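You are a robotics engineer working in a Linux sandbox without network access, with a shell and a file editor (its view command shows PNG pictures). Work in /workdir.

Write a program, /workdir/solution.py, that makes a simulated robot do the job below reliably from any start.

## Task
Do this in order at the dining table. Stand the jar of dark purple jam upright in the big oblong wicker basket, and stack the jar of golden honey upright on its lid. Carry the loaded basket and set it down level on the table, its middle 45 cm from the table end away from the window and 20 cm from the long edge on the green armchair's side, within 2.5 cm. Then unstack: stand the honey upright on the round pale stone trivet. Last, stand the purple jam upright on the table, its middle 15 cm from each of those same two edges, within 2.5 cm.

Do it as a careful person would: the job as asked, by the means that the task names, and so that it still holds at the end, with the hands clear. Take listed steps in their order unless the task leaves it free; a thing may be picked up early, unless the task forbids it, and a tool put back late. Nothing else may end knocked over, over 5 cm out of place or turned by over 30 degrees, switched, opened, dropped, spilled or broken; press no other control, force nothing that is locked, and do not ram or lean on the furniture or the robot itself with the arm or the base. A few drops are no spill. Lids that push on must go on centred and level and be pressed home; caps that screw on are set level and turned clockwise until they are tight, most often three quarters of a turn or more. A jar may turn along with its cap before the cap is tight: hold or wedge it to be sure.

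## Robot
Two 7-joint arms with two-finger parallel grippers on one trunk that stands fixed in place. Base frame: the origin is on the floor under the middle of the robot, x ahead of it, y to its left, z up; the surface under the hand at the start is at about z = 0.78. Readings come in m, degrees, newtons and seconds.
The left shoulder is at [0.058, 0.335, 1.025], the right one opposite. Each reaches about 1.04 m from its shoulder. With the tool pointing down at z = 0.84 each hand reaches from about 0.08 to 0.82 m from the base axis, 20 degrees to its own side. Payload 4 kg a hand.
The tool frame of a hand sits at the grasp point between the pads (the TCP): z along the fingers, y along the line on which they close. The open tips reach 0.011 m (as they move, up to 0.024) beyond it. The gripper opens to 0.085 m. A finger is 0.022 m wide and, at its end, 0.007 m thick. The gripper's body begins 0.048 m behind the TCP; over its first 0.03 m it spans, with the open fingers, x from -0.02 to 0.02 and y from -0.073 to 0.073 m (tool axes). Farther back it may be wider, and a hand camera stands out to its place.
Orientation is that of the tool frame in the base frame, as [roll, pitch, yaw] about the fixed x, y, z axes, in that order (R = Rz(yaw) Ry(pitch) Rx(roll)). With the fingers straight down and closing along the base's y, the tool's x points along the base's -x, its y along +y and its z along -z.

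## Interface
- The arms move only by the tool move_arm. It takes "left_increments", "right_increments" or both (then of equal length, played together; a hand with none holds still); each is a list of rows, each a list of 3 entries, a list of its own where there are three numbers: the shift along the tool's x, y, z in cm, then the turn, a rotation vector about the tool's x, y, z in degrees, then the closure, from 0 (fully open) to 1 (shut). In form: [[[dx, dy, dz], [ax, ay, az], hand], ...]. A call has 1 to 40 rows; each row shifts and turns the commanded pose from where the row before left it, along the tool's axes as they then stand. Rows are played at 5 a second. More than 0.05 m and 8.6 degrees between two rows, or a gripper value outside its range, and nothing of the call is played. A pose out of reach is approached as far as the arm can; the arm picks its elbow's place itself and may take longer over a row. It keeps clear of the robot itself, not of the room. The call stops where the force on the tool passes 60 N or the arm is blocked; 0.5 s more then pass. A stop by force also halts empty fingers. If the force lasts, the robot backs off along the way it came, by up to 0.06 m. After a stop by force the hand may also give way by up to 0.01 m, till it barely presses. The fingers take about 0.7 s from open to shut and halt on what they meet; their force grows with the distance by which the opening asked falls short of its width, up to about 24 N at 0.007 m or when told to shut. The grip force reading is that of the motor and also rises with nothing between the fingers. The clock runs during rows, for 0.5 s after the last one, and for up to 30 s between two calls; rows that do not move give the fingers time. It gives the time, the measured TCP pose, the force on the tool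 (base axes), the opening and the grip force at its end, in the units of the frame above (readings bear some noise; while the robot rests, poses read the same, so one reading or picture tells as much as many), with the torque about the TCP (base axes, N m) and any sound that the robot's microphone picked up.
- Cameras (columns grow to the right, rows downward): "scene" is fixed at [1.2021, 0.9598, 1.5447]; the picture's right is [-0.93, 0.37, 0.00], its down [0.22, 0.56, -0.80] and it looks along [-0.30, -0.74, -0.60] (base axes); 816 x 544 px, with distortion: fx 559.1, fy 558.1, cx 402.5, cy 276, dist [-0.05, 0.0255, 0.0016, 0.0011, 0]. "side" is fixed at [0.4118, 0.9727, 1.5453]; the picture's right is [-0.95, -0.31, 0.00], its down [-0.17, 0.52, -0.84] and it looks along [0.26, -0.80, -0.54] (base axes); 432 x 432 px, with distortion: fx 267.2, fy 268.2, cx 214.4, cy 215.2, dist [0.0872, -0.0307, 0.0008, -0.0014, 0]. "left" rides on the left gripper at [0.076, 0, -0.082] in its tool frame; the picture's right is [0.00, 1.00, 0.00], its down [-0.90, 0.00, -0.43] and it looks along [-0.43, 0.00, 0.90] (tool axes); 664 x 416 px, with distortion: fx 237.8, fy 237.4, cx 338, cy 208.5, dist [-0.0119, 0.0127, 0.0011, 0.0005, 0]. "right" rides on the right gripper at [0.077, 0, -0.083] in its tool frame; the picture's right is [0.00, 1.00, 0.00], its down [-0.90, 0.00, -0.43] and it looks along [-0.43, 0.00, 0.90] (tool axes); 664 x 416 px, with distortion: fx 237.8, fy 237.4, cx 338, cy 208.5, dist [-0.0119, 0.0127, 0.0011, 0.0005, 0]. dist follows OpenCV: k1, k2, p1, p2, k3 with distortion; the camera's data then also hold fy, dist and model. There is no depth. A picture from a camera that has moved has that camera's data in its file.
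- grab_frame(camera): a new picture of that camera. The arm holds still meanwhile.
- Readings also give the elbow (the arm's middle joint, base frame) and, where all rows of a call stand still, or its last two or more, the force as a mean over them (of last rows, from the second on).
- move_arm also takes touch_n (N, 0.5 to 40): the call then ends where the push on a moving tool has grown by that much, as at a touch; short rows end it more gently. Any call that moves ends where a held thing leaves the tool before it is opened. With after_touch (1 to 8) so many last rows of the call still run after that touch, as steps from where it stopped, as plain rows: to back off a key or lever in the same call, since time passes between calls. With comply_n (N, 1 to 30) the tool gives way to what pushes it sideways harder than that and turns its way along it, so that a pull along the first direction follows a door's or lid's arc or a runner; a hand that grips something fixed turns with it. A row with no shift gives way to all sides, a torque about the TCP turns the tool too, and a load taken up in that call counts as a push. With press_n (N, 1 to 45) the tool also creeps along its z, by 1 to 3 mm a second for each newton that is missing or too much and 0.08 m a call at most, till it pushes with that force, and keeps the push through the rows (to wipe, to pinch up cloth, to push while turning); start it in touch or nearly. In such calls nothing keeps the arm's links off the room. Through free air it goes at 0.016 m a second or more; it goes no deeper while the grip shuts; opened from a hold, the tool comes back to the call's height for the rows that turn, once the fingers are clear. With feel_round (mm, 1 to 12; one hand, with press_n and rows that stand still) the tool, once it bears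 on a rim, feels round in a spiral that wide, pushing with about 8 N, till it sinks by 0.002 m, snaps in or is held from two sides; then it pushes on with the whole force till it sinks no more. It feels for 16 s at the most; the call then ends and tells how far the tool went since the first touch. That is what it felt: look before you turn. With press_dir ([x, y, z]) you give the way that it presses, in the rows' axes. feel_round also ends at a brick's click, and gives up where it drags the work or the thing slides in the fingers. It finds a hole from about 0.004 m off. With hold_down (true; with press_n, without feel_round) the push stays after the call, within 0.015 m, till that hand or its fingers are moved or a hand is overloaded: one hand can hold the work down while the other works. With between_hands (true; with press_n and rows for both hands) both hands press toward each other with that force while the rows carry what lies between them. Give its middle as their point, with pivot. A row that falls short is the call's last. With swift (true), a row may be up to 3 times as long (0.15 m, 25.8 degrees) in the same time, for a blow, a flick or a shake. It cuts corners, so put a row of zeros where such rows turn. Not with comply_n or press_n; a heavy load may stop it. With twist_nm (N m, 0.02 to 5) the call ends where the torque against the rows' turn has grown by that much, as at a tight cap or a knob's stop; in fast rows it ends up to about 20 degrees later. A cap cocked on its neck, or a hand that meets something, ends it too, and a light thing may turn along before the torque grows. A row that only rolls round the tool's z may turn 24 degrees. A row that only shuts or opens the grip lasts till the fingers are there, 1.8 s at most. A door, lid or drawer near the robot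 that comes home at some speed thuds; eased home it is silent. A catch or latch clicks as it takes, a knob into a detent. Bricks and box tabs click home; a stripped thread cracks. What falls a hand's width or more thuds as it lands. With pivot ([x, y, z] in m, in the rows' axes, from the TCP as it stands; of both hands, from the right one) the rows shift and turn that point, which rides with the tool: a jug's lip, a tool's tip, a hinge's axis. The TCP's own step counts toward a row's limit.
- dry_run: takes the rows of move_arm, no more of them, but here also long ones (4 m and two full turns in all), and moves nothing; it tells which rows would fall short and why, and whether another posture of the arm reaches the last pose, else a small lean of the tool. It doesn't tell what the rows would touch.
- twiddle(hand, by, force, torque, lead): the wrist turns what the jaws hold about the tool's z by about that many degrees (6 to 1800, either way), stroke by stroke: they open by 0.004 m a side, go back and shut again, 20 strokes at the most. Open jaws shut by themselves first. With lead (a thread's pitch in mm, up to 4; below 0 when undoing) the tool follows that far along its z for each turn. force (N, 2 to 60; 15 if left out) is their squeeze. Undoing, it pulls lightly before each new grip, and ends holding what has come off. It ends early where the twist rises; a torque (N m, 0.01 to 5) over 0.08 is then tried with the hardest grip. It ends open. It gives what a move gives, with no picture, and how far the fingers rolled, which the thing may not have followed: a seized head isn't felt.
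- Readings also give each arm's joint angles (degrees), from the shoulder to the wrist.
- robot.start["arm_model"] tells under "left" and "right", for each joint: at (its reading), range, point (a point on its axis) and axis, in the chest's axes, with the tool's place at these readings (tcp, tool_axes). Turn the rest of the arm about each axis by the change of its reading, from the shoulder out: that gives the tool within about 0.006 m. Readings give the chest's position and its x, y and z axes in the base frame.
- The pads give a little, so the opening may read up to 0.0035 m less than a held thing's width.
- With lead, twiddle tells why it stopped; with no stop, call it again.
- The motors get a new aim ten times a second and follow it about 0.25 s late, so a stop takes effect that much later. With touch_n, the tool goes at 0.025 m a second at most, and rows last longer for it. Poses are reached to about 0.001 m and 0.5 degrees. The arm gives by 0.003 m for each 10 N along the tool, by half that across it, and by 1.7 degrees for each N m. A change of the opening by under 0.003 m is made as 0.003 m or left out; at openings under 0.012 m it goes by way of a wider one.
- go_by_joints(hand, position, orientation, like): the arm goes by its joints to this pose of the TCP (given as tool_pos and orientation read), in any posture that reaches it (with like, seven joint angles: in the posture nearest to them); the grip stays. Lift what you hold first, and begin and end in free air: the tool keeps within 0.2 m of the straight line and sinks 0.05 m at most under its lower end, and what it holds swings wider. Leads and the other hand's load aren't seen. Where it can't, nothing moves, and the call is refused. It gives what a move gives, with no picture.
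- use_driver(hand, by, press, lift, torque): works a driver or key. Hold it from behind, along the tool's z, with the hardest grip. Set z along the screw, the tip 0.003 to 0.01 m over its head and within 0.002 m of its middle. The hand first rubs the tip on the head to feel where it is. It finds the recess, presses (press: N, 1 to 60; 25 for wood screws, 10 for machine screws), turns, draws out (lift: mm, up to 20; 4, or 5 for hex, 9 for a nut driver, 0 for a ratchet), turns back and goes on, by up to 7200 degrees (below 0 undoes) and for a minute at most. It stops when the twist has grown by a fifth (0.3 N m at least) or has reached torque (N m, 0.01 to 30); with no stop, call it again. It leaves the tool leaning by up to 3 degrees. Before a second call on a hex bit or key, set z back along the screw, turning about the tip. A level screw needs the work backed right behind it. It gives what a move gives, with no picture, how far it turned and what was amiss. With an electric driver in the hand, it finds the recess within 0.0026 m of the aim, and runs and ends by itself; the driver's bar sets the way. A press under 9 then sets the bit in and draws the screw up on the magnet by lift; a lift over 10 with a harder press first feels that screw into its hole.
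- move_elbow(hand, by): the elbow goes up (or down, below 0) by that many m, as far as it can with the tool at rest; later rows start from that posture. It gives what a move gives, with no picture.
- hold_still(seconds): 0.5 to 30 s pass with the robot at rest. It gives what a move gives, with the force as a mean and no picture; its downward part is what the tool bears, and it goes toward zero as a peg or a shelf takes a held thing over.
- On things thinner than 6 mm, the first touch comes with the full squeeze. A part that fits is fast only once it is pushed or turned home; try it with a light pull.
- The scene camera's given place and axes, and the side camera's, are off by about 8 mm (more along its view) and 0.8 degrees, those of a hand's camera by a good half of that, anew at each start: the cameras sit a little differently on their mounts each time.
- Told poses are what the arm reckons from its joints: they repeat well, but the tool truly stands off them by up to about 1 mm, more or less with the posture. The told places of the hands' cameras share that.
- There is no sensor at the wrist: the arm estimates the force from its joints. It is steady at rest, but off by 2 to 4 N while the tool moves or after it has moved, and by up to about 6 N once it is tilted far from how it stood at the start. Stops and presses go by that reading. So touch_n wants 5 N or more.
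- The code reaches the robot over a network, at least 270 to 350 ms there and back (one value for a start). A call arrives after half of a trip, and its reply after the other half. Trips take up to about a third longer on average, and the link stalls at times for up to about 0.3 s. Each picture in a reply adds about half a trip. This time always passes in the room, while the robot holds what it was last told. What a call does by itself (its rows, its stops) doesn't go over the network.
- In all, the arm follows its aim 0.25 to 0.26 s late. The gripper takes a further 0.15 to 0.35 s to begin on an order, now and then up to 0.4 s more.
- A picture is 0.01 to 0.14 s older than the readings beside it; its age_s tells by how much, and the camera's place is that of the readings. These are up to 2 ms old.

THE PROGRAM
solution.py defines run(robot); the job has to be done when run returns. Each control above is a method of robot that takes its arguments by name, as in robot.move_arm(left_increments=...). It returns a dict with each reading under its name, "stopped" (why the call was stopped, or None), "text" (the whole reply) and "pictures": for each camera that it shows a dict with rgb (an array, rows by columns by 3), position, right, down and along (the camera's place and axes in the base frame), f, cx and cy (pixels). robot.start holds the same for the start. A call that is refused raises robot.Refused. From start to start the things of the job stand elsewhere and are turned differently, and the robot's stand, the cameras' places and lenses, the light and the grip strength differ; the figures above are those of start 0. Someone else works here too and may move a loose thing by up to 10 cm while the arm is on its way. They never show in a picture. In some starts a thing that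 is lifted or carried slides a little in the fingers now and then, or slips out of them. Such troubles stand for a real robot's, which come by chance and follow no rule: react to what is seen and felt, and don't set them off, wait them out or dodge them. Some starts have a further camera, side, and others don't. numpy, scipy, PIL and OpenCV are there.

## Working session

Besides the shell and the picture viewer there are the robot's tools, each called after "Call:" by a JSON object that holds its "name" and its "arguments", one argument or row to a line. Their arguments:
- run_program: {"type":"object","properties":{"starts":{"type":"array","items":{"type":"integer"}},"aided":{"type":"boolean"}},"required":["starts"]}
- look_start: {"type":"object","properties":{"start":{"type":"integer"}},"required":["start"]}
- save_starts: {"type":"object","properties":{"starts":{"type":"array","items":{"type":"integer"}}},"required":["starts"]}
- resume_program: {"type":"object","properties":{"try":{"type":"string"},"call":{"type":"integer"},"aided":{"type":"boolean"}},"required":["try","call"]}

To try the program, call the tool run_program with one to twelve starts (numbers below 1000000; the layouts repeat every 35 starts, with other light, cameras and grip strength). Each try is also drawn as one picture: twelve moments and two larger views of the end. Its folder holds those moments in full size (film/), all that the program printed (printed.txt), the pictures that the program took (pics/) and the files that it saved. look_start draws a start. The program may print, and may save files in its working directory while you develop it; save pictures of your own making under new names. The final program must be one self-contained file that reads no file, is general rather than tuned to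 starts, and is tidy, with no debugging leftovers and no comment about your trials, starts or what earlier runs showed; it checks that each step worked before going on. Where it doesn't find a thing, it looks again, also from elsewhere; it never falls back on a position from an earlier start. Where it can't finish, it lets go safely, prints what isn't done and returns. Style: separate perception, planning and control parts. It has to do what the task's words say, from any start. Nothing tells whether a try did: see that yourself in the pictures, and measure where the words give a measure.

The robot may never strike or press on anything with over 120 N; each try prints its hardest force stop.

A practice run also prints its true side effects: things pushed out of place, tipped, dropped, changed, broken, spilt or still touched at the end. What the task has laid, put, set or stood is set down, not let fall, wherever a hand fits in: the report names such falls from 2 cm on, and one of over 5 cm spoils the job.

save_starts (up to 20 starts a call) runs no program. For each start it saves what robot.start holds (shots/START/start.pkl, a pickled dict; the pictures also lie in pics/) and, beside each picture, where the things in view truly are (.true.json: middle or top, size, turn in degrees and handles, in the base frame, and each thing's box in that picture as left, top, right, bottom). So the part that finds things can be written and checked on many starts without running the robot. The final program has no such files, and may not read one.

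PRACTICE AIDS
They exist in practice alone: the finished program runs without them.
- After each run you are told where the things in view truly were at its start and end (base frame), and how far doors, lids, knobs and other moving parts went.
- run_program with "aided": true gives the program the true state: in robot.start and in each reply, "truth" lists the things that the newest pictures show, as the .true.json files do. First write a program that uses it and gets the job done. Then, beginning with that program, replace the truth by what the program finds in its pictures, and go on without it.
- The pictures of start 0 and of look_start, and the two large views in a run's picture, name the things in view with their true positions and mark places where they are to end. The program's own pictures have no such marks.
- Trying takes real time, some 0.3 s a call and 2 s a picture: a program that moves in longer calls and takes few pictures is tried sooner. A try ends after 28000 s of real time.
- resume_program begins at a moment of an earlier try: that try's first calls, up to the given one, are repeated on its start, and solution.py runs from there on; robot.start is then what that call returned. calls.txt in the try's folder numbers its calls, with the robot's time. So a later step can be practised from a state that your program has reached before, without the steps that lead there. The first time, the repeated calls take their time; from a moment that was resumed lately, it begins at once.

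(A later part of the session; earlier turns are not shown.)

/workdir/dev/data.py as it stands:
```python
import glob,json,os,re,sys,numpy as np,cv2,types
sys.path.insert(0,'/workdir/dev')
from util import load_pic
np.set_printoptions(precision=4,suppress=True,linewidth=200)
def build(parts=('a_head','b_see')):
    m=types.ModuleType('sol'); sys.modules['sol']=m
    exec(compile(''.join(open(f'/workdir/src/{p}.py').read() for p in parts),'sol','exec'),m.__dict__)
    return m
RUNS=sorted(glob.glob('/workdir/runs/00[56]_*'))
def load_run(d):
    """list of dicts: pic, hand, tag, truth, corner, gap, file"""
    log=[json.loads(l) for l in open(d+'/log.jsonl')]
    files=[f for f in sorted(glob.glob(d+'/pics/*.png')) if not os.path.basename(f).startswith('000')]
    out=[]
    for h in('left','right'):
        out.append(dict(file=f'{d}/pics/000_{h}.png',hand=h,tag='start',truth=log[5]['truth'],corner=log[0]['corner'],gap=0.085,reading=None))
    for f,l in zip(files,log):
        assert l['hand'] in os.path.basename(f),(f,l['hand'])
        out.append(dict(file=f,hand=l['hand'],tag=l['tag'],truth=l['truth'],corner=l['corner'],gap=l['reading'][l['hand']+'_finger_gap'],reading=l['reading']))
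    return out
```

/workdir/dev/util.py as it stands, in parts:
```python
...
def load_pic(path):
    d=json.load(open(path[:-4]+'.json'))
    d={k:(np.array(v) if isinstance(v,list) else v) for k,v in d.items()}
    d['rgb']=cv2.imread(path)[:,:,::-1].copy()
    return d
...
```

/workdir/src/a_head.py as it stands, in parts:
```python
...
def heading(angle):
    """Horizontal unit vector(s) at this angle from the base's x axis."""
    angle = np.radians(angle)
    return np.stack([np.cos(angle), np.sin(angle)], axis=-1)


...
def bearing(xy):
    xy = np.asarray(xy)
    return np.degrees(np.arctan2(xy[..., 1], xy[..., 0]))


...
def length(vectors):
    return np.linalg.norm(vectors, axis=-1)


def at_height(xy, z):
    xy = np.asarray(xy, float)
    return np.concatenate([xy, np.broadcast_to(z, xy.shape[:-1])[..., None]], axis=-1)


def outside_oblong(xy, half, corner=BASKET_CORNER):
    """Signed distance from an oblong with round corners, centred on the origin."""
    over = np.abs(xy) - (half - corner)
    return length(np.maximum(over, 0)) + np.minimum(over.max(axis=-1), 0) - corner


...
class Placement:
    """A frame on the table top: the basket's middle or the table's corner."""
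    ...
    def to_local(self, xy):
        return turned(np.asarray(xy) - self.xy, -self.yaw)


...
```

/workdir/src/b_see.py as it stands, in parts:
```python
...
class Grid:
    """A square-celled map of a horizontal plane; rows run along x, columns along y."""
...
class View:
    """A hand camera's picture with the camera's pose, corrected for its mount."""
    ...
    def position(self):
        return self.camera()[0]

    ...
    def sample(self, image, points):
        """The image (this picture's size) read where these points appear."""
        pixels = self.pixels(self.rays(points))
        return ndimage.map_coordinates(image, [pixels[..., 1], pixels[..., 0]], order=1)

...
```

```bash
cd /workdir; cat >> dev/data.py <<'EOF'
import pickle
def mounts(d): return pickle.load(open('/workdir/tmp/mounts.pkl','rb'))[d]
def view(S,e,M): return S.View(load_pic(e['file']),e['hand'],e['gap'],M)
JAM,HON,BAS,TRI='jar of plum jam','jar of honey','wicker basket','round trivet'
EOF
cat > dev/p4.py <<'EOF'
from data import *
S=build()
def lc(c): c=np.log(c+4); return np.stack([c[...,0]-c[...,1],c[...,1]-c[...,2],c[...,1]],-1)
def pick(v,P):
    ok=v.sample(v.clear,P)>0.99
    if ok.mean()<0.7: return None
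    return lc(np.stack([v.sample(v.rgb[...,k],P[ok]) for k in range(3)],-1))
disc=np.array([(x,y) for x in np.linspace(-1,1,15) for y in np.linspace(-1,1,15) if x*x+y*y<1])
f=lambda c:'      -        ' if c is None else '%5.2f %5.2f %3.0f'%(*np.median(c,0)[:2],np.exp(np.median(c[:,2])))
print('                     finger            median          jamlid           honeylid         wicker          trivet          orange')
for d in RUNS[::2]:
    r=load_run(d); M=mounts(d)
    for k in (0,2,4,6,8,1,3,5,7):
        e=r[k]; v=view(S,e,M); T=e['truth']
        fing=lc(np.concatenate([v.rgb[350:400,170:205].reshape(-1,3),v.rgb[350:400,470:505].reshape(-1,3)]))
        lids=[pick(v,S.at_height(np.array(T[j][:2])+disc*0.028,T[j][2]+0.047)) for j in(JAM,HON)]
        wk=pick(v,S.at_height(np.array(T[BAS][:2])+disc*0.1,0.905))
        tr=pick(v,S.at_height(np.array(T[TRI][:2])+disc*0.08,0.799))
        a=lc(v.rgb).reshape(-1,3); o=a[(a[:,1]>0.6)&(a[:,2]>4.4)]
        print(d[-8:],k,e['hand'][0],e['tag'][:4],*[f(c)+' |' for c in (fing,a,*lids,wk,tr,o)])
EOF
cd dev; python p4.py
```

```text
                     finger            median          jamlid           honeylid         wicker          trivet          orange
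5_start1 0 l star  0.14  0.02  34 |  0.17  0.04  88 |  0.21  0.80 115 |  0.07  0.46 230 |  0.24  0.28  64 |       -         |  0.43  0.74 105 |
5_start1 2 l surv  0.05  0.00  58 |  0.10  0.02  82 |  0.24  0.83 104 |  0.12  0.53 166 |       -         |       -         |  0.41  0.78 116 |
5_start1 4 l surv  0.00 -0.04  68 |  0.17  0.04  84 |  0.26  0.85 110 |       -         |       -         |       -         |  0.41  0.70 122 |
5_start1 6 l surv -0.01 -0.04  86 |  0.09  0.03  90 |       -         |  0.19  0.78 129 |       -         |  0.04  0.03 183 |  0.39  0.71 132 |
5_start1 8 r near  0.12  0.00  53 |  0.13 -0.01 108 |  0.28  0.88  82 |       -         |       -         |       -         |  0.44  0.74 118 |
5_start1 1 r star  0.16  0.03  34 |  0.20  0.08  73 |  0.27  0.72 105 |       -         |  0.27  0.34  56 |  0.15  0.13 118 |  0.44  0.70 118 |
5_start1 3 r surv  0.11  0.00  49 |  0.19  0.05  68 |       -         |       -         |  0.28  0.37  62 |  0.06  0.04 188 |  0.43  0.72 118 |
5_start1 5 r surv  0.13  0.03  50 |  0.22  0.07  70 |  0.26  0.80 100 |       -         |       -         |       -         |  0.42  0.66 122 |
5_start1 7 r surv  0.13  0.00  68 |  0.17  0.06  90 |  0.23  0.65 173 |  0.25  0.78 107 |  0.28  0.38  69 |  0.07  0.04 192 |  0.42  0.73 132 |
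_start23 0 l star  0.14  0.11  33 |  0.23  0.16  82 |  0.26  0.90 112 |  0.26  0.91 108 |  0.28  0.41  66 |  0.09  0.12 221 |  0.41  0.82 111 |
_start23 2 l surv  0.10  0.11  36 |  0.15  0.11  74 |  0.24  0.91 106 |  0.26  0.96  79 |       -         |       -         |  0.39  0.83 145 |
_start23 4 l surv  0.10  0.09  35 |  0.23  0.16  78 |  0.27  0.92 108 |  0.30  0.97  97 |  0.27  0.43  65 |       -         |  0.39  0.75 137 |
_start23 6 l surv  0.14  0.09  48 |  0.17  0.13  84 |       -         |       -         |       -         |  0.10  0.13 199 |  0.41  0.82 131 |
_start23 8 r near  0.15  0.11  46 |  0.19  0.12 100 |  0.31  0.98  97 |       -         |       -         |       -         |  0.41  0.88 153 |
_start23 1 r star  0.18  0.15  38 |  0.22  0.18  96 |  0.29  0.76 155 |  0.29  0.89 139 |  0.31  0.48  82 |  0.00  0.05 258 |  0.42  0.78 153 |
_start23 3 r surv  0.13  0.10  57 |  0.21  0.16  78 |       -         |       -         |  0.31  0.47  73 |       -         |  0.42  0.76 129 |
_start23 5 r surv  0.07  0.08  67 |  0.27  0.19  70 |  0.29  0.79 143 |  0.29  0.89 124 |  0.31  0.47  65 |       -         |  0.43  0.79 137 |
_start23 7 r surv  0.08  0.09  77 |  0.18  0.16  97 |  0.19  0.68 210 |  0.26  0.77 179 |  0.33  0.50  73 |  0.00  0.13 257 |  0.38  0.79 163 |
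_start14 0 l star  0.07  0.07  35 |  0.19  0.13  79 |  0.16  0.77 141 |  0.12  0.63 179 |  0.24  0.36  57 |  0.04  0.05 195 |  0.40  0.80 120 |
_start14 2 l surv -0.02  0.00  51 |  0.08  0.07  78 |  0.17  0.78 126 |  0.12  0.69 169 |       -         |       -         |  0.39  0.80 119 |
_start14 4 l surv -0.06 -0.04  67 |  0.18  0.12  86 |  0.20  0.82 125 |  0.16  0.77 137 |  0.23  0.38  65 |       -         |  0.38  0.78 130 |
_start14 6 l surv -0.06 -0.04  74 |  0.10  0.08  87 |       -         |  0.19  0.82 117 |       -         |  0.06  0.06 173 |  0.39  0.80 114 |
_start14 8 l near -0.04 -0.04  49 |  0.11  0.08  91 |  0.22  0.88  82 |       -         |       -         |       -         |  0.41  0.91 109 |
_start14 1 r star  0.06  0.13  33 |  0.19  0.19  52 |  0.25  0.96  84 |       -         |  0.27  0.46  48 |  0.08  0.12 157 |  0.40  0.76 103 |
_start14 3 r surv  0.07  0.10  41 |  0.14  0.13  55 |       -         |       -         |  0.26  0.47  48 |  0.09  0.13 139 |  0.43  0.89  95 |
_start14 5 r surv  0.00  0.04  60 |  0.22  0.20  58 |  0.25  0.93  87 |       -         |  0.28  0.49  45 |       -         |  0.39  0.71 107 |
_start14 7 r surv  0.00  0.05  57 |  0.14  0.14  70 |  0.22  0.78 144 |  0.25  0.90  85 |  0.27  0.50  57 |  0.09  0.13 150 |  0.41  0.85 106 |
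_start20 0 l star  0.11  0.03  31 |  0.19  0.06  79 |  0.18  0.67 110 |  0.19  0.69 114 |  0.26  0.33  72 |  0.07  0.03 146 |  0.41  0.78 105 |
_start20 2 l surv  0.00 -0.04  47 |  0.08  0.01  69 |  0.21  0.71  86 |  0.17  0.67 117 |       -         |  0.06  0.02 138 |  0.41  0.78 104 |
_start20 4 l surv -0.02 -0.07  64 |  0.18  0.05  92 |  0.21  0.77 109 |  0.20  0.75 120 |  0.24  0.29  84 |       -         |  0.42  0.79 119 |
_start20 6 l surv -0.03 -0.07  63 |  0.08  0.00  90 |  0.24  0.83  94 |  0.22  0.78 104 |       -         |  0.07  0.03 146 |  0.42  0.80 110 |
_start20 8 l near  0.05 -0.04  39 |  0.13  0.01 101 |  0.22  0.81  87 |       -         |       -         |       -         |  0.41  0.78 111 |
_start20 1 r star  0.09  0.03  35 |  0.22  0.10  70 |  0.22  0.72 115 |       -         |  0.28  0.38  64 |  0.08  0.04 160 |  0.43  0.76 110 |
_start20 3 r surv  0.06 -0.02  53 |  0.19  0.05  76 |       -         |       -         |  0.25  0.34  64 |  0.08  0.04 169 |  0.43  0.82 126 |
_start20 5 r surv  0.00 -0.05  57 |  0.23  0.11  67 |       -         |       -         |  0.28  0.36  64 |       -         |  0.43  0.70 128 |
_start20 7 r surv  0.00 -0.04  55 |  0.16  0.04  85 |  0.25  0.80 105 |  0.25  0.75  99 |       -         |  0.08  0.04 161 |  0.43  0.79 121 |
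6_start3 0 l star  0.08 -0.02  36 |  0.13  0.01 101 |       -         |       -         |       -         |       -         |  0.41  0.81 125 |
6_start3 2 l surv  0.03  0.00  31 |  0.09  0.01  85 |  0.26  0.86  91 |  0.19  0.75  78 |       -         |  0.04  0.01 163 |  0.39  0.75 112 |
6_start3 4 l surv -0.03 -0.06  36 |  0.16  0.04  88 |  0.30  0.90  82 |  0.21  0.80  79 |       -         |       -         |  0.40  0.75 116 |
6_start3 6 l surv -0.05 -0.08  42 |  0.08  0.00  87 |       -         |  0.24  0.85  83 |       -         |  0.05  0.01 151 |  0.40  0.75 108 |
6_start3 8 r near  0.02 -0.04  43 |  0.03 -0.04  93 |  0.22  0.86  79 |       -         |       -         |       -         |  0.40  0.75  97 |
6_start3 1 r star  0.08  0.04  24 |  0.15  0.10  57 |  0.09  0.45 227 |       -         |  0.22  0.38  49 |       -         |  0.37  0.69 119 |
6_start3 3 r surv  0.00 -0.04  48 |  0.12  0.03  66 |       -         |  0.21  0.77  95 |  0.23  0.39  51 |  0.03  0.02 163 |  0.38  0.73 108 |
6_start3 5 r surv -0.06 -0.07  36 |  0.17  0.08  56 |  0.14  0.55 171 |       -         |  0.22  0.37  51 |       -         |  0.36  0.69 124 |
6_start3 7 r surv -0.07 -0.07  44 |  0.11  0.04  71 |  0.14  0.63 181 |  0.20  0.79  89 |  0.23  0.38  47 |  0.03  0.02 155 |  0.37  0.71 109 |
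6_start5 0 l star  0.15  0.10  31 |  0.21  0.14  75 |  0.23  0.80 107 |  0.25  0.85  93 |  0.28  0.39  69 |  0.10  0.09 194 |  0.42  0.75 105 |
6_start5 2 l surv  0.06  0.03  35 |  0.13  0.08  76 |  0.21  0.79 114 |       -         |       -         |       -         |  0.42  0.78 128 |
6_start5 4 l surv  0.00  0.00  44 |  0.21  0.12  72 |  0.25  0.87  89 |  0.32  0.99  78 |  0.29  0.42  60 |       -         |  0.42  0.77 131 |
6_start5 6 l surv -0.02 -0.02  58 |  0.13  0.09  88 |  0.29  0.88 106 |       -         |       -         |  0.11  0.11 183 |  0.44  0.83 140 |
6_start5 8 l near  0.07  0.02  40 |  0.14  0.09  82 |  0.28  0.91  71 |       -         |       -         |       -         |  0.44  0.85 110 |
6_start5 1 r star  0.17  0.10  19 |  0.20  0.13  54 |  0.24  0.74  91 |  0.24  0.81  87 |  0.28  0.42  50 |  0.07  0.05 158 |  0.41  0.73 105 |
6_start5 3 r surv  0.04 -0.02  40 |  0.15  0.05  54 |       -         |  0.26  0.81  81 |  0.27  0.40  50 |  0.09  0.07 169 |  0.41  0.77 121 |
6_start5 5 r surv -0.02 -0.05  41 |  0.22  0.11  50 |  0.24  0.76  92 |  0.23  0.81  90 |  0.28  0.42  50 |       -         |  0.40  0.71 110 |
6_start5 7 r surv -0.03 -0.05  45 |  0.13  0.05  65 |  0.22  0.70 120 |  0.24  0.76 106 |  0.28  0.45  48 |  0.09  0.07 165 |  0.41  0.76 141 |
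6_start7 0 l star  0.10  0.07  26 |  0.15  0.09  83 |  0.21  0.85 102 |  0.15  0.76 141 |  0.23  0.40  61 |  0.02  0.04 164 |  0.35  0.79 113 |
6_start7 2 l surv  0.00  0.03  37 |  0.09  0.06  79 |  0.24  0.88  98 |  0.18  0.78 117 |       -         |  0.03  0.05 170 |  0.35  0.77 119 |
6_start7 4 l surv -0.04 -0.02  55 |  0.14  0.07  85 |  0.26  0.93  89 |  0.20  0.83 113 |  0.22  0.37  69 |  0.03  0.05 176 |  0.36  0.75 129 |
6_start7 6 l surv -0.04 -0.02  71 |  0.07  0.05 101 |       -         |  0.25  0.88 112 |       -         |  0.03  0.05 182 |  0.37  0.75 131 |
6_start7 8 l near  0.00  0.00  47 |  0.17  0.14  96 |  0.21  0.84  97 |  0.19  0.77 120 |       -         |       -         |  0.33  0.77 121 |
6_start7 1 r star  0.17  0.10  26 |  0.22  0.16  61 |  0.27  0.84  98 |  0.27  0.85  89 |  0.30  0.42  54 |  0.08  0.07 166 |  0.41  0.76 110 |
6_start7 3 r surv  0.13  0.08  38 |  0.22  0.13  60 |       -         |       -         |  0.30  0.43  55 |  0.09  0.08 150 |  0.43  0.74 110 |
6_start7 5 r surv  0.05  0.02  56 |  0.25  0.16  59 |  0.28  0.85 103 |       -         |  0.29  0.44  59 |       -         |  0.41  0.74 109 |
6_start7 7 r surv  0.07  0.05  53 |  0.16  0.08  83 |  0.24  0.71 141 |  0.27  0.77 107 |       -         |  0.09  0.08 160 |  0.42  0.75 122 |
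6_start9 0 l star  0.13  0.03  31 |  0.18  0.07  81 |  0.22  0.79  97 |  0.25  0.87  84 |       -         |       -         |  0.41  0.78 106 |
6_start9 2 l surv  0.08  0.03  37 |  0.12  0.04  91 |  0.18  0.73 125 |  0.22  0.80  87 |       -         |  0.06  0.04 170 |  0.40  0.76 119 |
6_start9 4 l surv  0.02 -0.02  46 |  0.18  0.08  81 |  0.24  0.83  91 |  0.26  0.88  97 |  0.26  0.34  61 |       -         |  0.40  0.74 111 |
6_start9 6 l surv  0.00 -0.02  52 |  0.13  0.06  89 |       -         |  0.31  0.93 108 |       -         |  0.07  0.05 158 |  0.41  0.73 116 |
6_start9 8 l near  0.06  0.00  40 |  0.19  0.08  94 |  0.27  0.89  82 |       -         |       -         |       -         |  0.41  0.78 110 |
6_start9 1 r star  0.12  0.00  16 |  0.15  0.08  47 |  0.20  0.62  79 |  0.22  0.80  68 |  0.25  0.37  34 |  0.02  0.00 115 |  0.37  0.69  90 |
6_start9 3 r surv  0.00 -0.05  36 |  0.14  0.04  52 |       -         |       -         |  0.27  0.37  46 |  0.03  0.01 148 |  0.38  0.70  97 |
6_start9 5 r surv -0.05 -0.07  36 |  0.18  0.07  52 |       -         |  0.21  0.77  90 |  0.24  0.38  51 |       -         |  0.36  0.69 106 |
6_start9 7 r surv -0.06 -0.08  36 |  0.10  0.03  59 |  0.20  0.62  98 |  0.18  0.69 110 |  0.25  0.39  46 |  0.03  0.01 133 |  0.37  0.68 102 |
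```

```bash
cd /workdir; cat > dev/p5.py <<'EOF'
from data import *
from scipy import ndimage
S=build()
def lc(c): c=np.log(c+4); return c[...,0]-c[...,1],c[...,1]-c[...,2],c[...,1]
def white(views):
    px=[]
    for v in views:
        a,b,l=lc(cv2.GaussianBlur(v.rgb,(0,0),1)); m=(np.hypot(a-.05,b-.05)<0.16)&(l>np.percentile(l,85))&(v.rgb.max(2)<245)&(v.clear>0)
        px.append(np.stack([a[m],b[m]],-1))
    return np.median(np.concatenate(px),0)
ramp=lambda x,lo,hi:np.clip((x-lo)/(hi-lo),0,1)
rows=[]
for d,ks in ((RUNS[0],(7,2)),(RUNS[8],(1,7)),(RUNS[14],(6,16))):
    r=load_run(d); M=mounts(d); V=[view(S,e,M) for e in r[:8]]
    W={h:white([v for v in V if v.hand==h]) for h in S.HANDS}; print(W)
    for k in ks:
        v=view(S,r[k],M); a,b,l=lc(cv2.GaussianBlur(v.rgb,(0,0),0.8)); a=a-W[v.hand][0]; b=b-W[v.hand][1]
        gold=ramp(b-2.4*a,0.08,0.25)*ramp(b,0.2,0.4)*ramp(a,-0.12,-0.04)
        wick=ramp(a,0.05,0.12)*ramp(b,0.1,0.2)*ramp(b,0.62,0.5)*ramp(b-a,-0.02,0.05)
        pale=ramp(np.hypot(a,b),0.16,0.08)*ramp(l,np.log(70),np.log(110))
        rows.append(np.hstack([v.rgb[:,:,::-1],255*np.stack([pale,wick,gold],-1)]).astype(np.uint8)[:330])
cv2.imwrite('/workdir/tmp/a.png',np.vstack(rows))
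EOF
cd dev; python p5.py
```

```text
{'left': array([ 0.066 , -0.0264], dtype=float32), 'right': array([ 0.0776, -0.007 ], dtype=float32)}
{'left': array([ 0.0605, -0.0127], dtype=float32), 'right': array([ 0.0416, -0.0086], dtype=float32)}
{'left': array([0.0739, 0.0014], dtype=float32), 'right': array([ 0.0378, -0.0164], dtype=float32)}
```

View /workdir/tmp/a.png

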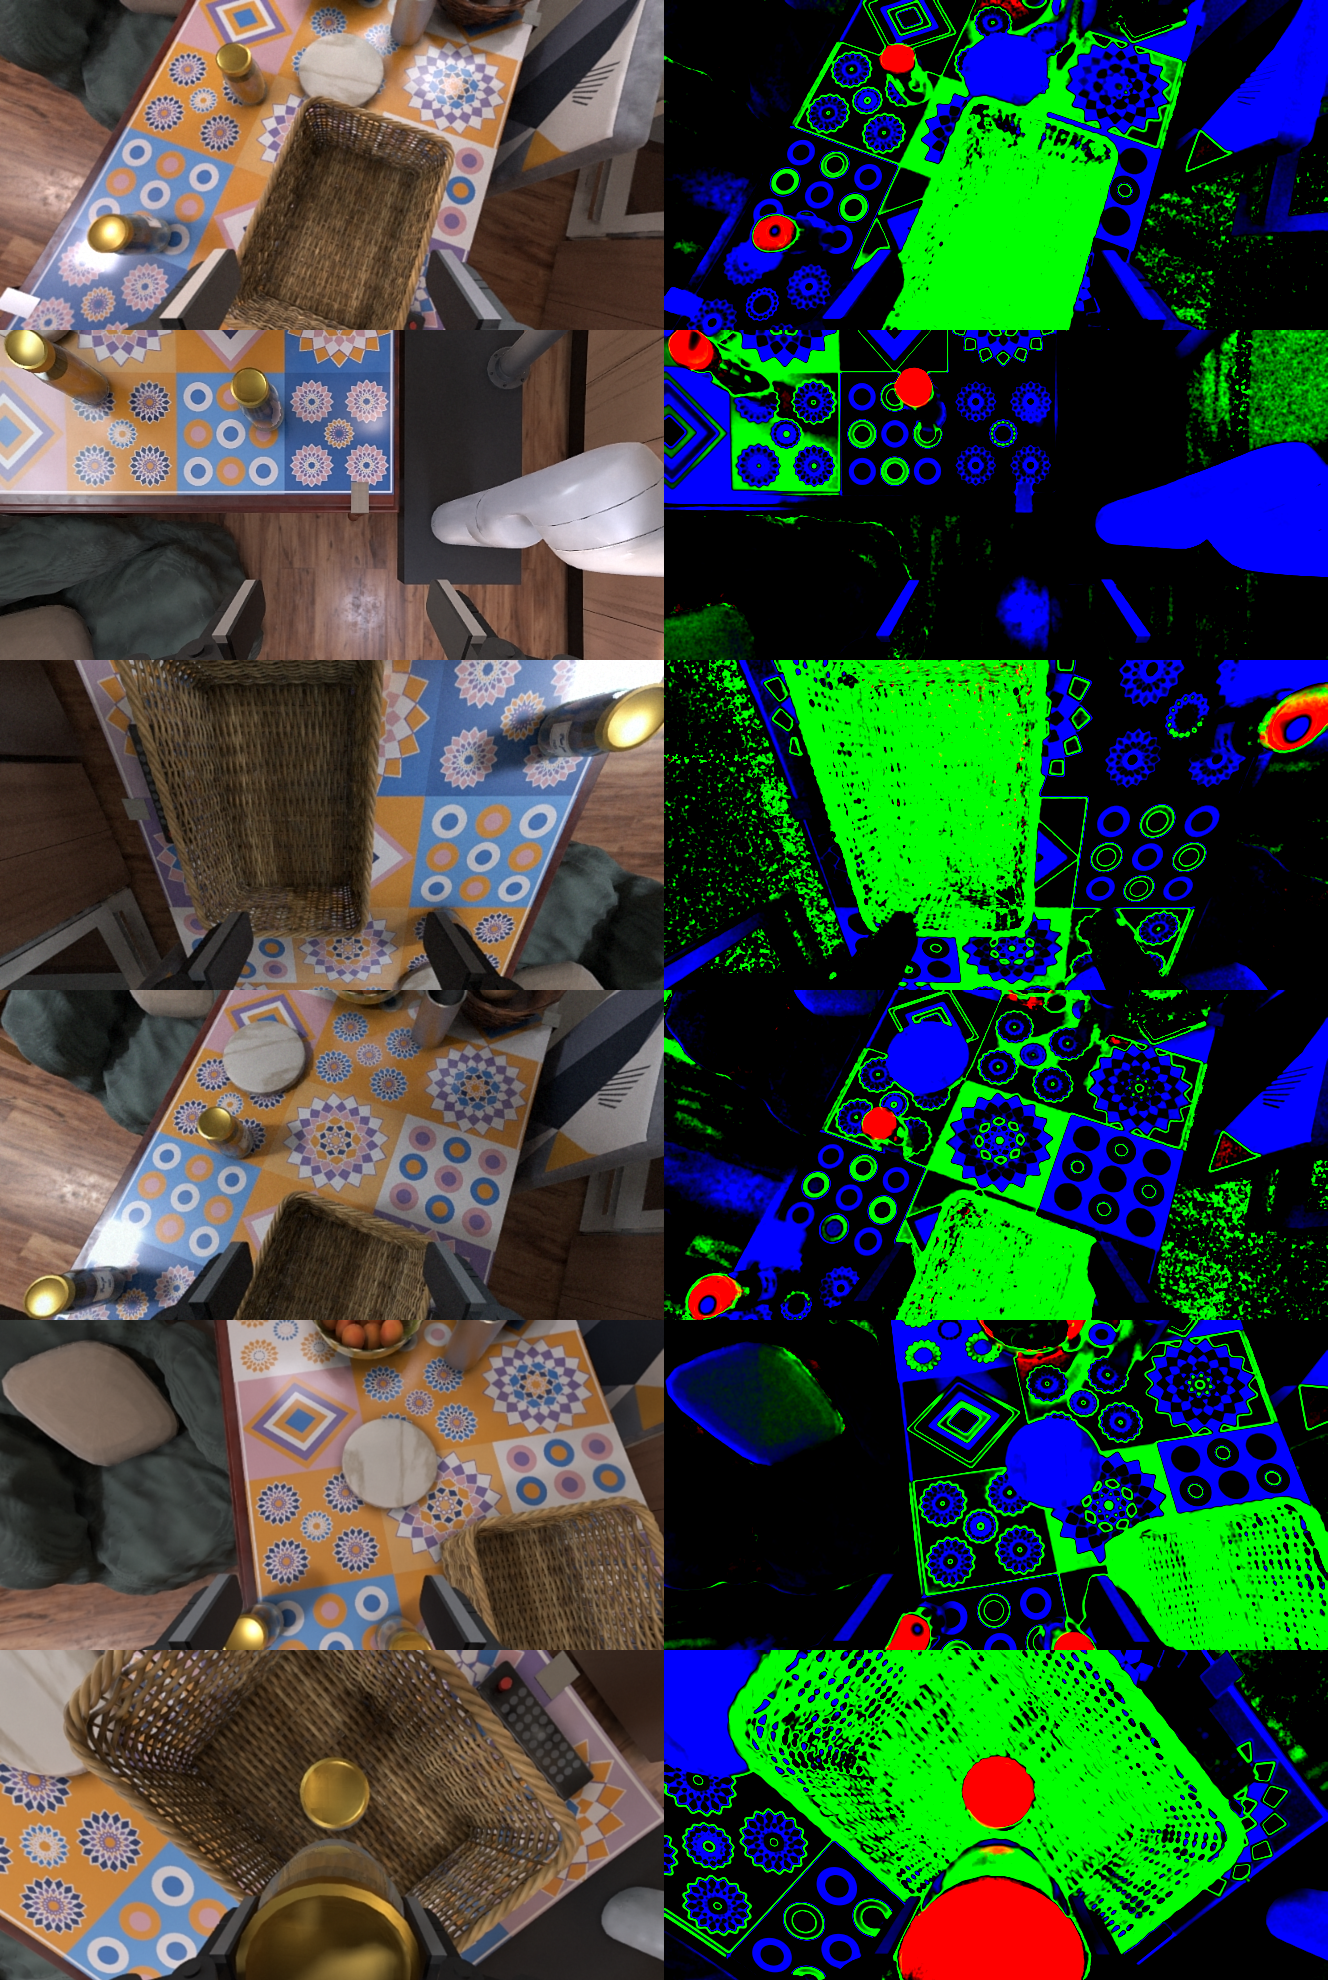

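```bash
cd /workdir; cat > dev/p6.py <<'EOF'
from data import *
S=build()
rows=[]
for d in RUNS:
    if d.endswith('006_start23'): continue
    r=load_run(d); M=mounts(d); V=[view(S,e,M) for e in r[:8]]; row=[]
    for j in (JAM,HON):
        c=np.array(r[7]['truth'][j][:2]); out=[]
        for v in V:
            to=v.position[:2]-c; slope=np.linalg.norm(to)/(v.position[2]-0.83); b=S.bearing(to)
            A,Z=np.meshgrid(np.linspace(-70,70,70),np.linspace(0.874,0.78,90))
            P=S.at_height(c+0.035*S.heading(b+A),Z)
            if v.sample(v.clear,P).mean()<0.8 or slope<0.3: continue
            out.append((-slope,np.stack([v.sample(v.rgb[...,k],P) for k in (2,1,0)],-1)))
        out=[o[1] for o in sorted(out,key=lambda o:o[0])][:6]
        out+=[np.zeros((90,70,3))]*(7-len(out))
        row+=out
    rows.append(np.hstack(row))
cv2.imwrite('/workdir/tmp/a.png',cv2.resize((np.vstack(rows)/255)**0.8*255,None,fx=1.3,fy=1.1))
EOF
cd dev; python p6.py
```

```text
[ WARN:0@1.723] global loadsave.cpp:1063 imwrite_ Unsupported depth image for selected encoder is fallbacked to CV_8U.
```

View /workdir/tmp/a.png

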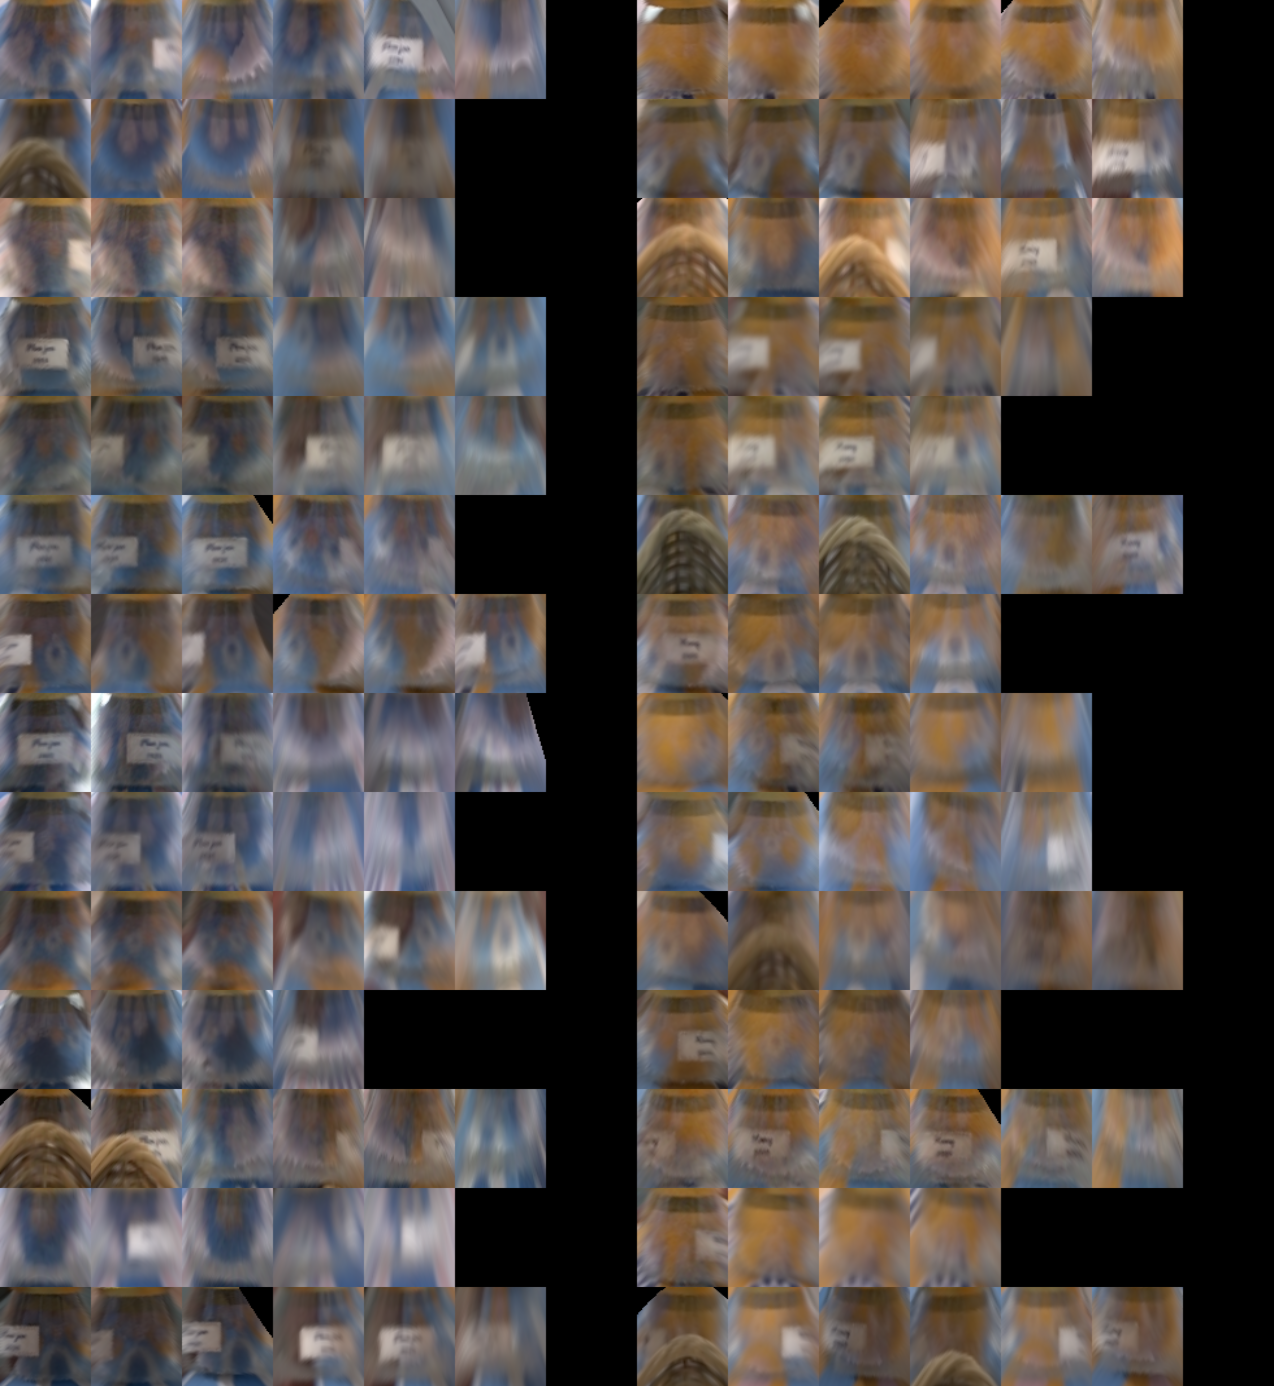

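```bash
cd /workdir; cat > dev/p7.py <<'EOF'
from data import *
import warnings; warnings.simplefilter('ignore')
S=build()
def col(v,P): return np.stack([v.sample(v.rgb[...,k],P) for k in range(3)],-1)
def blocked(v,P,jars,bas,own=None):
    # does the sight line to P pass through a jar or the basket
    hid=v.sample(v.clear,P)<0.99
    for z in np.arange(0.785,0.915,0.01):
        s=(z-P[...,2:])/(v.position[2]-P[...,2:]); Q=P[...,:2]+s*(v.position[:2]-P[...,:2]); up=s[...,0]>0
        hid|=up&(S.outside_oblong(bas.to_local(Q),S.BASKET_RIM)<0.003)
        for k,c in enumerate(jars):
            if z<0.88 and k!=own: hid|=up&(S.length(Q-c)<0.039)
    return hid
allp=[]
for d in RUNS:
    if d.endswith('006_start23'): continue
    r=load_run(d); M=mounts(d); V=[view(S,e,M) for e in r[:8]]; T=r[7]['truth']
    jars=[np.array(T[j][:2]) for j in (JAM,HON)]; bas=S.Placement(np.array(T[BAS][:2]),0.)
    # exposure: per view and channel gain from the common table area
    g=S.Grid((0.25,-0.4),(1.0,0.25),0.01); P=S.at_height(g.xy,0.78)
    C=np.array([np.where(blocked(v,P,jars,bas)[...,None],np.nan,col(v,P)) for v in V]); med=np.nanmedian(C,0)
    gain=np.nanmedian(C/med,axis=(1,2))*np.nanmedian(med,axis=(0,1))/100
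    line=d[-8:]
    for k,c in enumerate(jars):
        B=[];G=[];per=[]
        for i,v in enumerate(V):
            to=v.position[:2]-c; slope=np.linalg.norm(to)/(v.position[2]-0.83); b=S.bearing(to)
            if slope<0.35: continue
            A,Z=np.meshgrid(np.linspace(-40,40,15),np.linspace(0.81,0.852,12))
            P=S.at_height(c+0.035*S.heading(b+A),Z).reshape(-1,3)
            Q=P+(P-v.position)*(0.78-P[:,2:])/(P[:,2:]-v.position[2])
            bg=np.nanmedian([np.where(blocked(w,Q,jars,bas)[:,None],np.nan,col(w,Q)/gain[j]) for j,w in enumerate(V)],0)
            ok=~blocked(v,P,jars,bas,k)&~blocked(v,Q,[],bas)&np.isfinite(bg[:,0])
            if ok.sum()>10: B.append(col(v,P)[ok]/gain[i]); G.append(bg[ok])
        if not B: line+=' none'; continue
        B=np.concatenate(B);G=np.concatenate(G); allp.append((k,B,G))
        line+=f"  n{len(B):4d} body {np.median(B,0).round()} bg {np.median(G,0).round()}"+' tint %5.1f %5.1f'%tuple(np.median((B-a*G)@[1,0,-1]) for a in(0.3,0.4))
    print(line)
im=np.full((600,1200,3),255,np.uint8)
for k,B,G in allp:
    for b,g in zip(B,G):
        cv2.circle(im,(int(300+1.5*(g[0]-g[2])),int(300-2.5*(b[0]-b[2]))),1,[(200,0,100),(0,160,255)][k],-1)
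        cv2.circle(im,(int(900+1.5*(g[1]-g[2])),int(300-2.5*(b[1]-b[2]))),1,[(200,0,100),(0,160,255)][k],-1)
cv2.imwrite('/workdir/tmp/a.png',im)
EOF
cd dev; python p7.py
```

```text
5_start1  n  26 body [39. 42. 42.] bg [83. 77. 49.] tint -16.7 -20.3  n 126 body [68. 56. 29.] bg [96. 89. 54.] tint  29.0  24.7
_start21 none  n 157 body [61. 54. 39.] bg [52. 36. 30.] tint  17.5  15.8
_start23  n 115 body [37. 37. 42.] bg [42. 42. 61.] tint   1.5   2.3 none
_start10  n  33 body [38. 44. 45.] bg [ 45.  85. 113.] tint  13.2  20.3  n 129 body [62. 55. 30.] bg [47. 38. 35.] tint  29.4  28.4
_start14  n  55 body [37. 41. 44.] bg [49. 40. 39.] tint  -4.3  -5.0  n  43 body [63. 52. 32.] bg [50. 43. 42.] tint  29.9  29.3
6_start2  n  65 body [40. 42. 40.] bg [ 66. 102. 124.] tint  15.6  21.6 none
_start20  n 125 body [41. 42. 39.] bg [67. 64. 48.] tint  -3.0  -4.7  n  53 body [68. 63. 45.] bg [96. 89. 53.] tint  15.6  13.3
6_start3  n  49 body [37. 46. 51.] bg [ 52.  78. 116.] tint   1.4   7.7  n  48 body [98. 81. 39.] bg [49. 54. 54.] tint  60.6  61.5
6_start4  n  64 body [33. 38. 38.] bg [41. 65. 90.] tint   4.0   9.2  n 107 body [55. 51. 36.] bg [ 65.  94. 114.] tint  33.3  36.6
6_start5  n 103 body [28. 30. 35.] bg [50. 33. 32.] tint  -3.2  -4.8 none
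6_start6  n  52 body [38. 44. 48.] bg [ 98. 104. 121.] tint   0.2   4.2  n  41 body [63. 59. 48.] bg [93. 90. 40.] tint   7.4   3.4
6_start7 none none
6_start8  n  24 body [41. 47. 51.] bg [101. 107. 113.] tint  -3.0   2.0  n  99 body [70. 58. 39.] bg [94. 91. 54.] tint  21.1  18.1
6_start9  n 181 body [32. 33. 31.] bg [30. 32. 29.] tint   1.7   0.9 none
```

View /workdir/tmp/a.png

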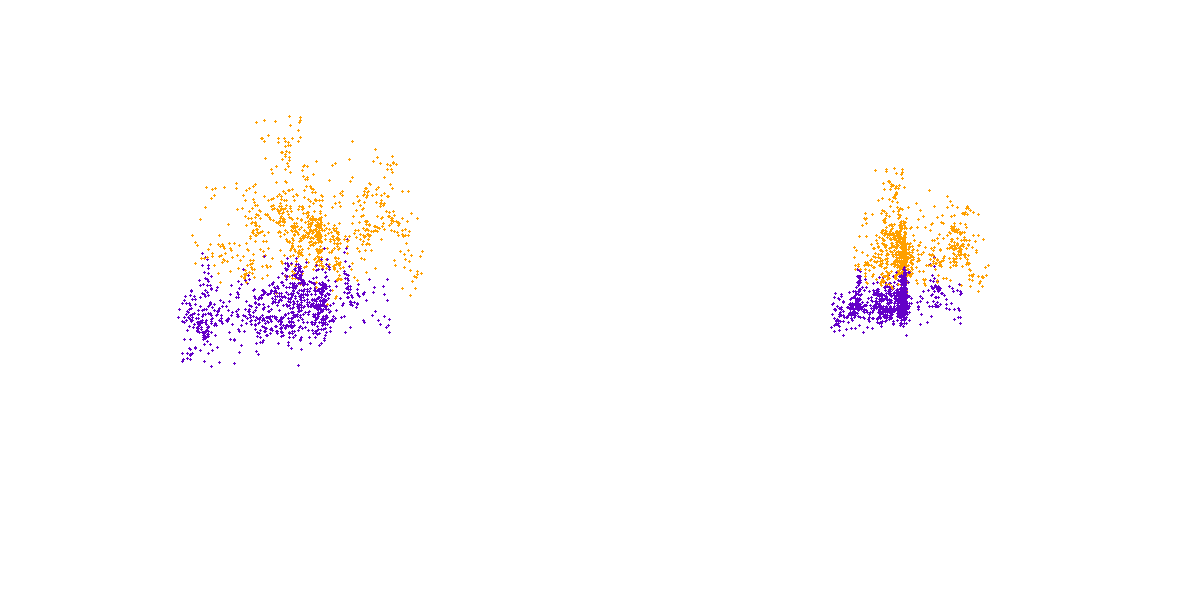

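```bash
cd /workdir; cat > dev/p8.py <<'EOF'
exec(open('p7.py').read().split('allp=[]')[0])
for d in RUNS:
    if d.endswith('006_start23'): continue
    r=load_run(d); M=mounts(d); V=[view(S,e,M) for e in r[:8]]; T=r[7]['truth']
    jars=[np.array(T[j][:2]) for j in (JAM,HON)]; bas=S.Placement(np.array(T[BAS][:2]),0.)
    line=d[-8:]
    for k,c in enumerate(jars):
        B=[];per=[]
        for i,v in enumerate(V):
            to=v.position[:2]-c; slope=np.linalg.norm(to)/(v.position[2]-0.83); b=S.bearing(to)
            if slope<0.45: continue
            A,Z=np.meshgrid(np.linspace(-40,40,15),np.linspace(0.815,0.85,12))
            P=S.at_height(c+0.035*S.heading(b+A),Z).reshape(-1,3)
            ok=~blocked(v,P,jars,bas,k)
            if ok.sum()>40:
                x=np.log(col(v,P)[ok]+4); B.append(x); per.append('%.1f:%.2f'%(slope,np.median(x@[1,0,-1])))
        B=np.concatenate(B)
        line+=' | %5.2f %5.2f %5.2f '%(np.median(B@[1,0,-1]),np.median(B@[0,1,-1]),np.percentile(B@[0,1,-1],75))+'%-50s'%' '.join(per)
    print(line)
EOF
cd dev; python p8.py
```

```text
5_start1 | -0.02 -0.09 -0.02 1.0:-0.01 0.7:-0.06 0.9:-0.02 0.6:-0.11 0.6:0.01 0.9:0.03 |  0.98  0.57  0.70 1.1:1.03 1.3:1.10 1.1:0.95 0.9:1.07 0.5:0.73 0.9:0.88
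_start21 | -0.04 -0.14  0.07 0.6:-0.36 0.5:0.19 0.8:-0.28 0.8:0.28              |  0.34  0.13  0.30 0.6:0.14 1.2:0.46 0.5:0.14 1.0:0.39 0.5:0.37 1.3:0.51
_start23 |  0.13 -0.01  0.04 1.1:0.12 1.0:0.10 1.2:0.17                         |  0.51  0.22  0.39 0.5:0.26 0.5:0.56 0.8:0.61 0.6:0.67 0.6:0.30 0.7:0.78
_start10 | -0.08 -0.09  0.02 0.6:-0.17 0.8:0.01 0.6:-0.19 0.8:0.09 0.5:-0.21 1.0:0.11 |  0.74  0.41  0.53 1.2:0.74 1.1:0.74 0.7:0.58 1.3:0.82               
_start14 |  0.09  0.02  0.08 0.5:0.10 0.9:0.02 0.5:0.17 0.9:-0.03 1.1:0.05      |  0.44  0.21  0.45 1.0:0.37 1.0:0.31 0.5:0.18 1.1:0.81               
6_start2 | -0.03 -0.07 -0.01 0.7:-0.06 1.1:-0.02 0.8:-0.14 0.9:-0.00 1.0:0.02   |  0.36  0.15  0.29 0.7:0.39 0.6:0.44 0.8:0.44 0.6:0.45 0.6:0.10      
_start20 |  0.10 -0.03  0.10 1.0:0.01 1.1:0.15 1.2:0.10 0.9:0.27 0.7:-0.07 0.8:0.33 |  0.40  0.16  0.35 0.9:0.42 1.0:0.62 0.6:0.15 1.1:0.28               
6_start3 | -0.06 -0.10 -0.04 0.9:-0.07 0.5:-0.10 0.7:-0.05 1.1:-0.05            |  0.59  0.30  0.57 1.1:0.94 0.9:0.35 0.7:0.71 0.7:0.32               
6_start4 | -0.16 -0.18 -0.06 0.7:-0.15 0.8:-0.17 1.2:-0.17                      |  0.38  0.15  0.27 0.7:0.27 1.1:0.35 0.7:0.45 1.0:0.40 1.2:0.50      
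6_start5 | -0.02 -0.07 -0.00 0.6:-0.00 1.1:-0.06 0.6:0.09 0.9:-0.09 1.1:0.02    |  0.41  0.17  0.26 0.5:0.19 0.5:0.47 0.9:0.53 0.5:0.25 0.6:0.56      
6_start6 | -0.15 -0.16 -0.09 0.8:-0.19 0.8:-0.16 1.1:-0.06                      |  0.53  0.25  0.40 0.9:0.58 1.0:0.71 0.5:0.35 1.0:0.45               
6_start7 |  0.08  0.00  0.15 0.5:0.27 0.7:-0.11 0.5:0.30 0.6:-0.06 0.8:0.27     |  0.46  0.22  0.36 0.7:0.31 0.9:0.42 0.8:0.52 0.8:0.47 0.9:0.73      
6_start8 | -0.18 -0.18 -0.06 0.5:-0.41 0.5:-0.02 1.0:-0.13 0.6:-0.36 1.0:-0.10  |  0.81  0.45  0.61 1.0:0.80 1.1:0.96 0.7:0.71 1.2:0.74               
6_start9 |  0.14  0.02  0.07 0.6:0.13 1.5:0.13 0.7:0.18 1.1:0.05 1.3:0.15       |  0.55  0.26  0.42 0.7:0.53 0.8:0.42 0.8:0.60 0.9:0.95 0.7:0.41 0.8:0.80
```

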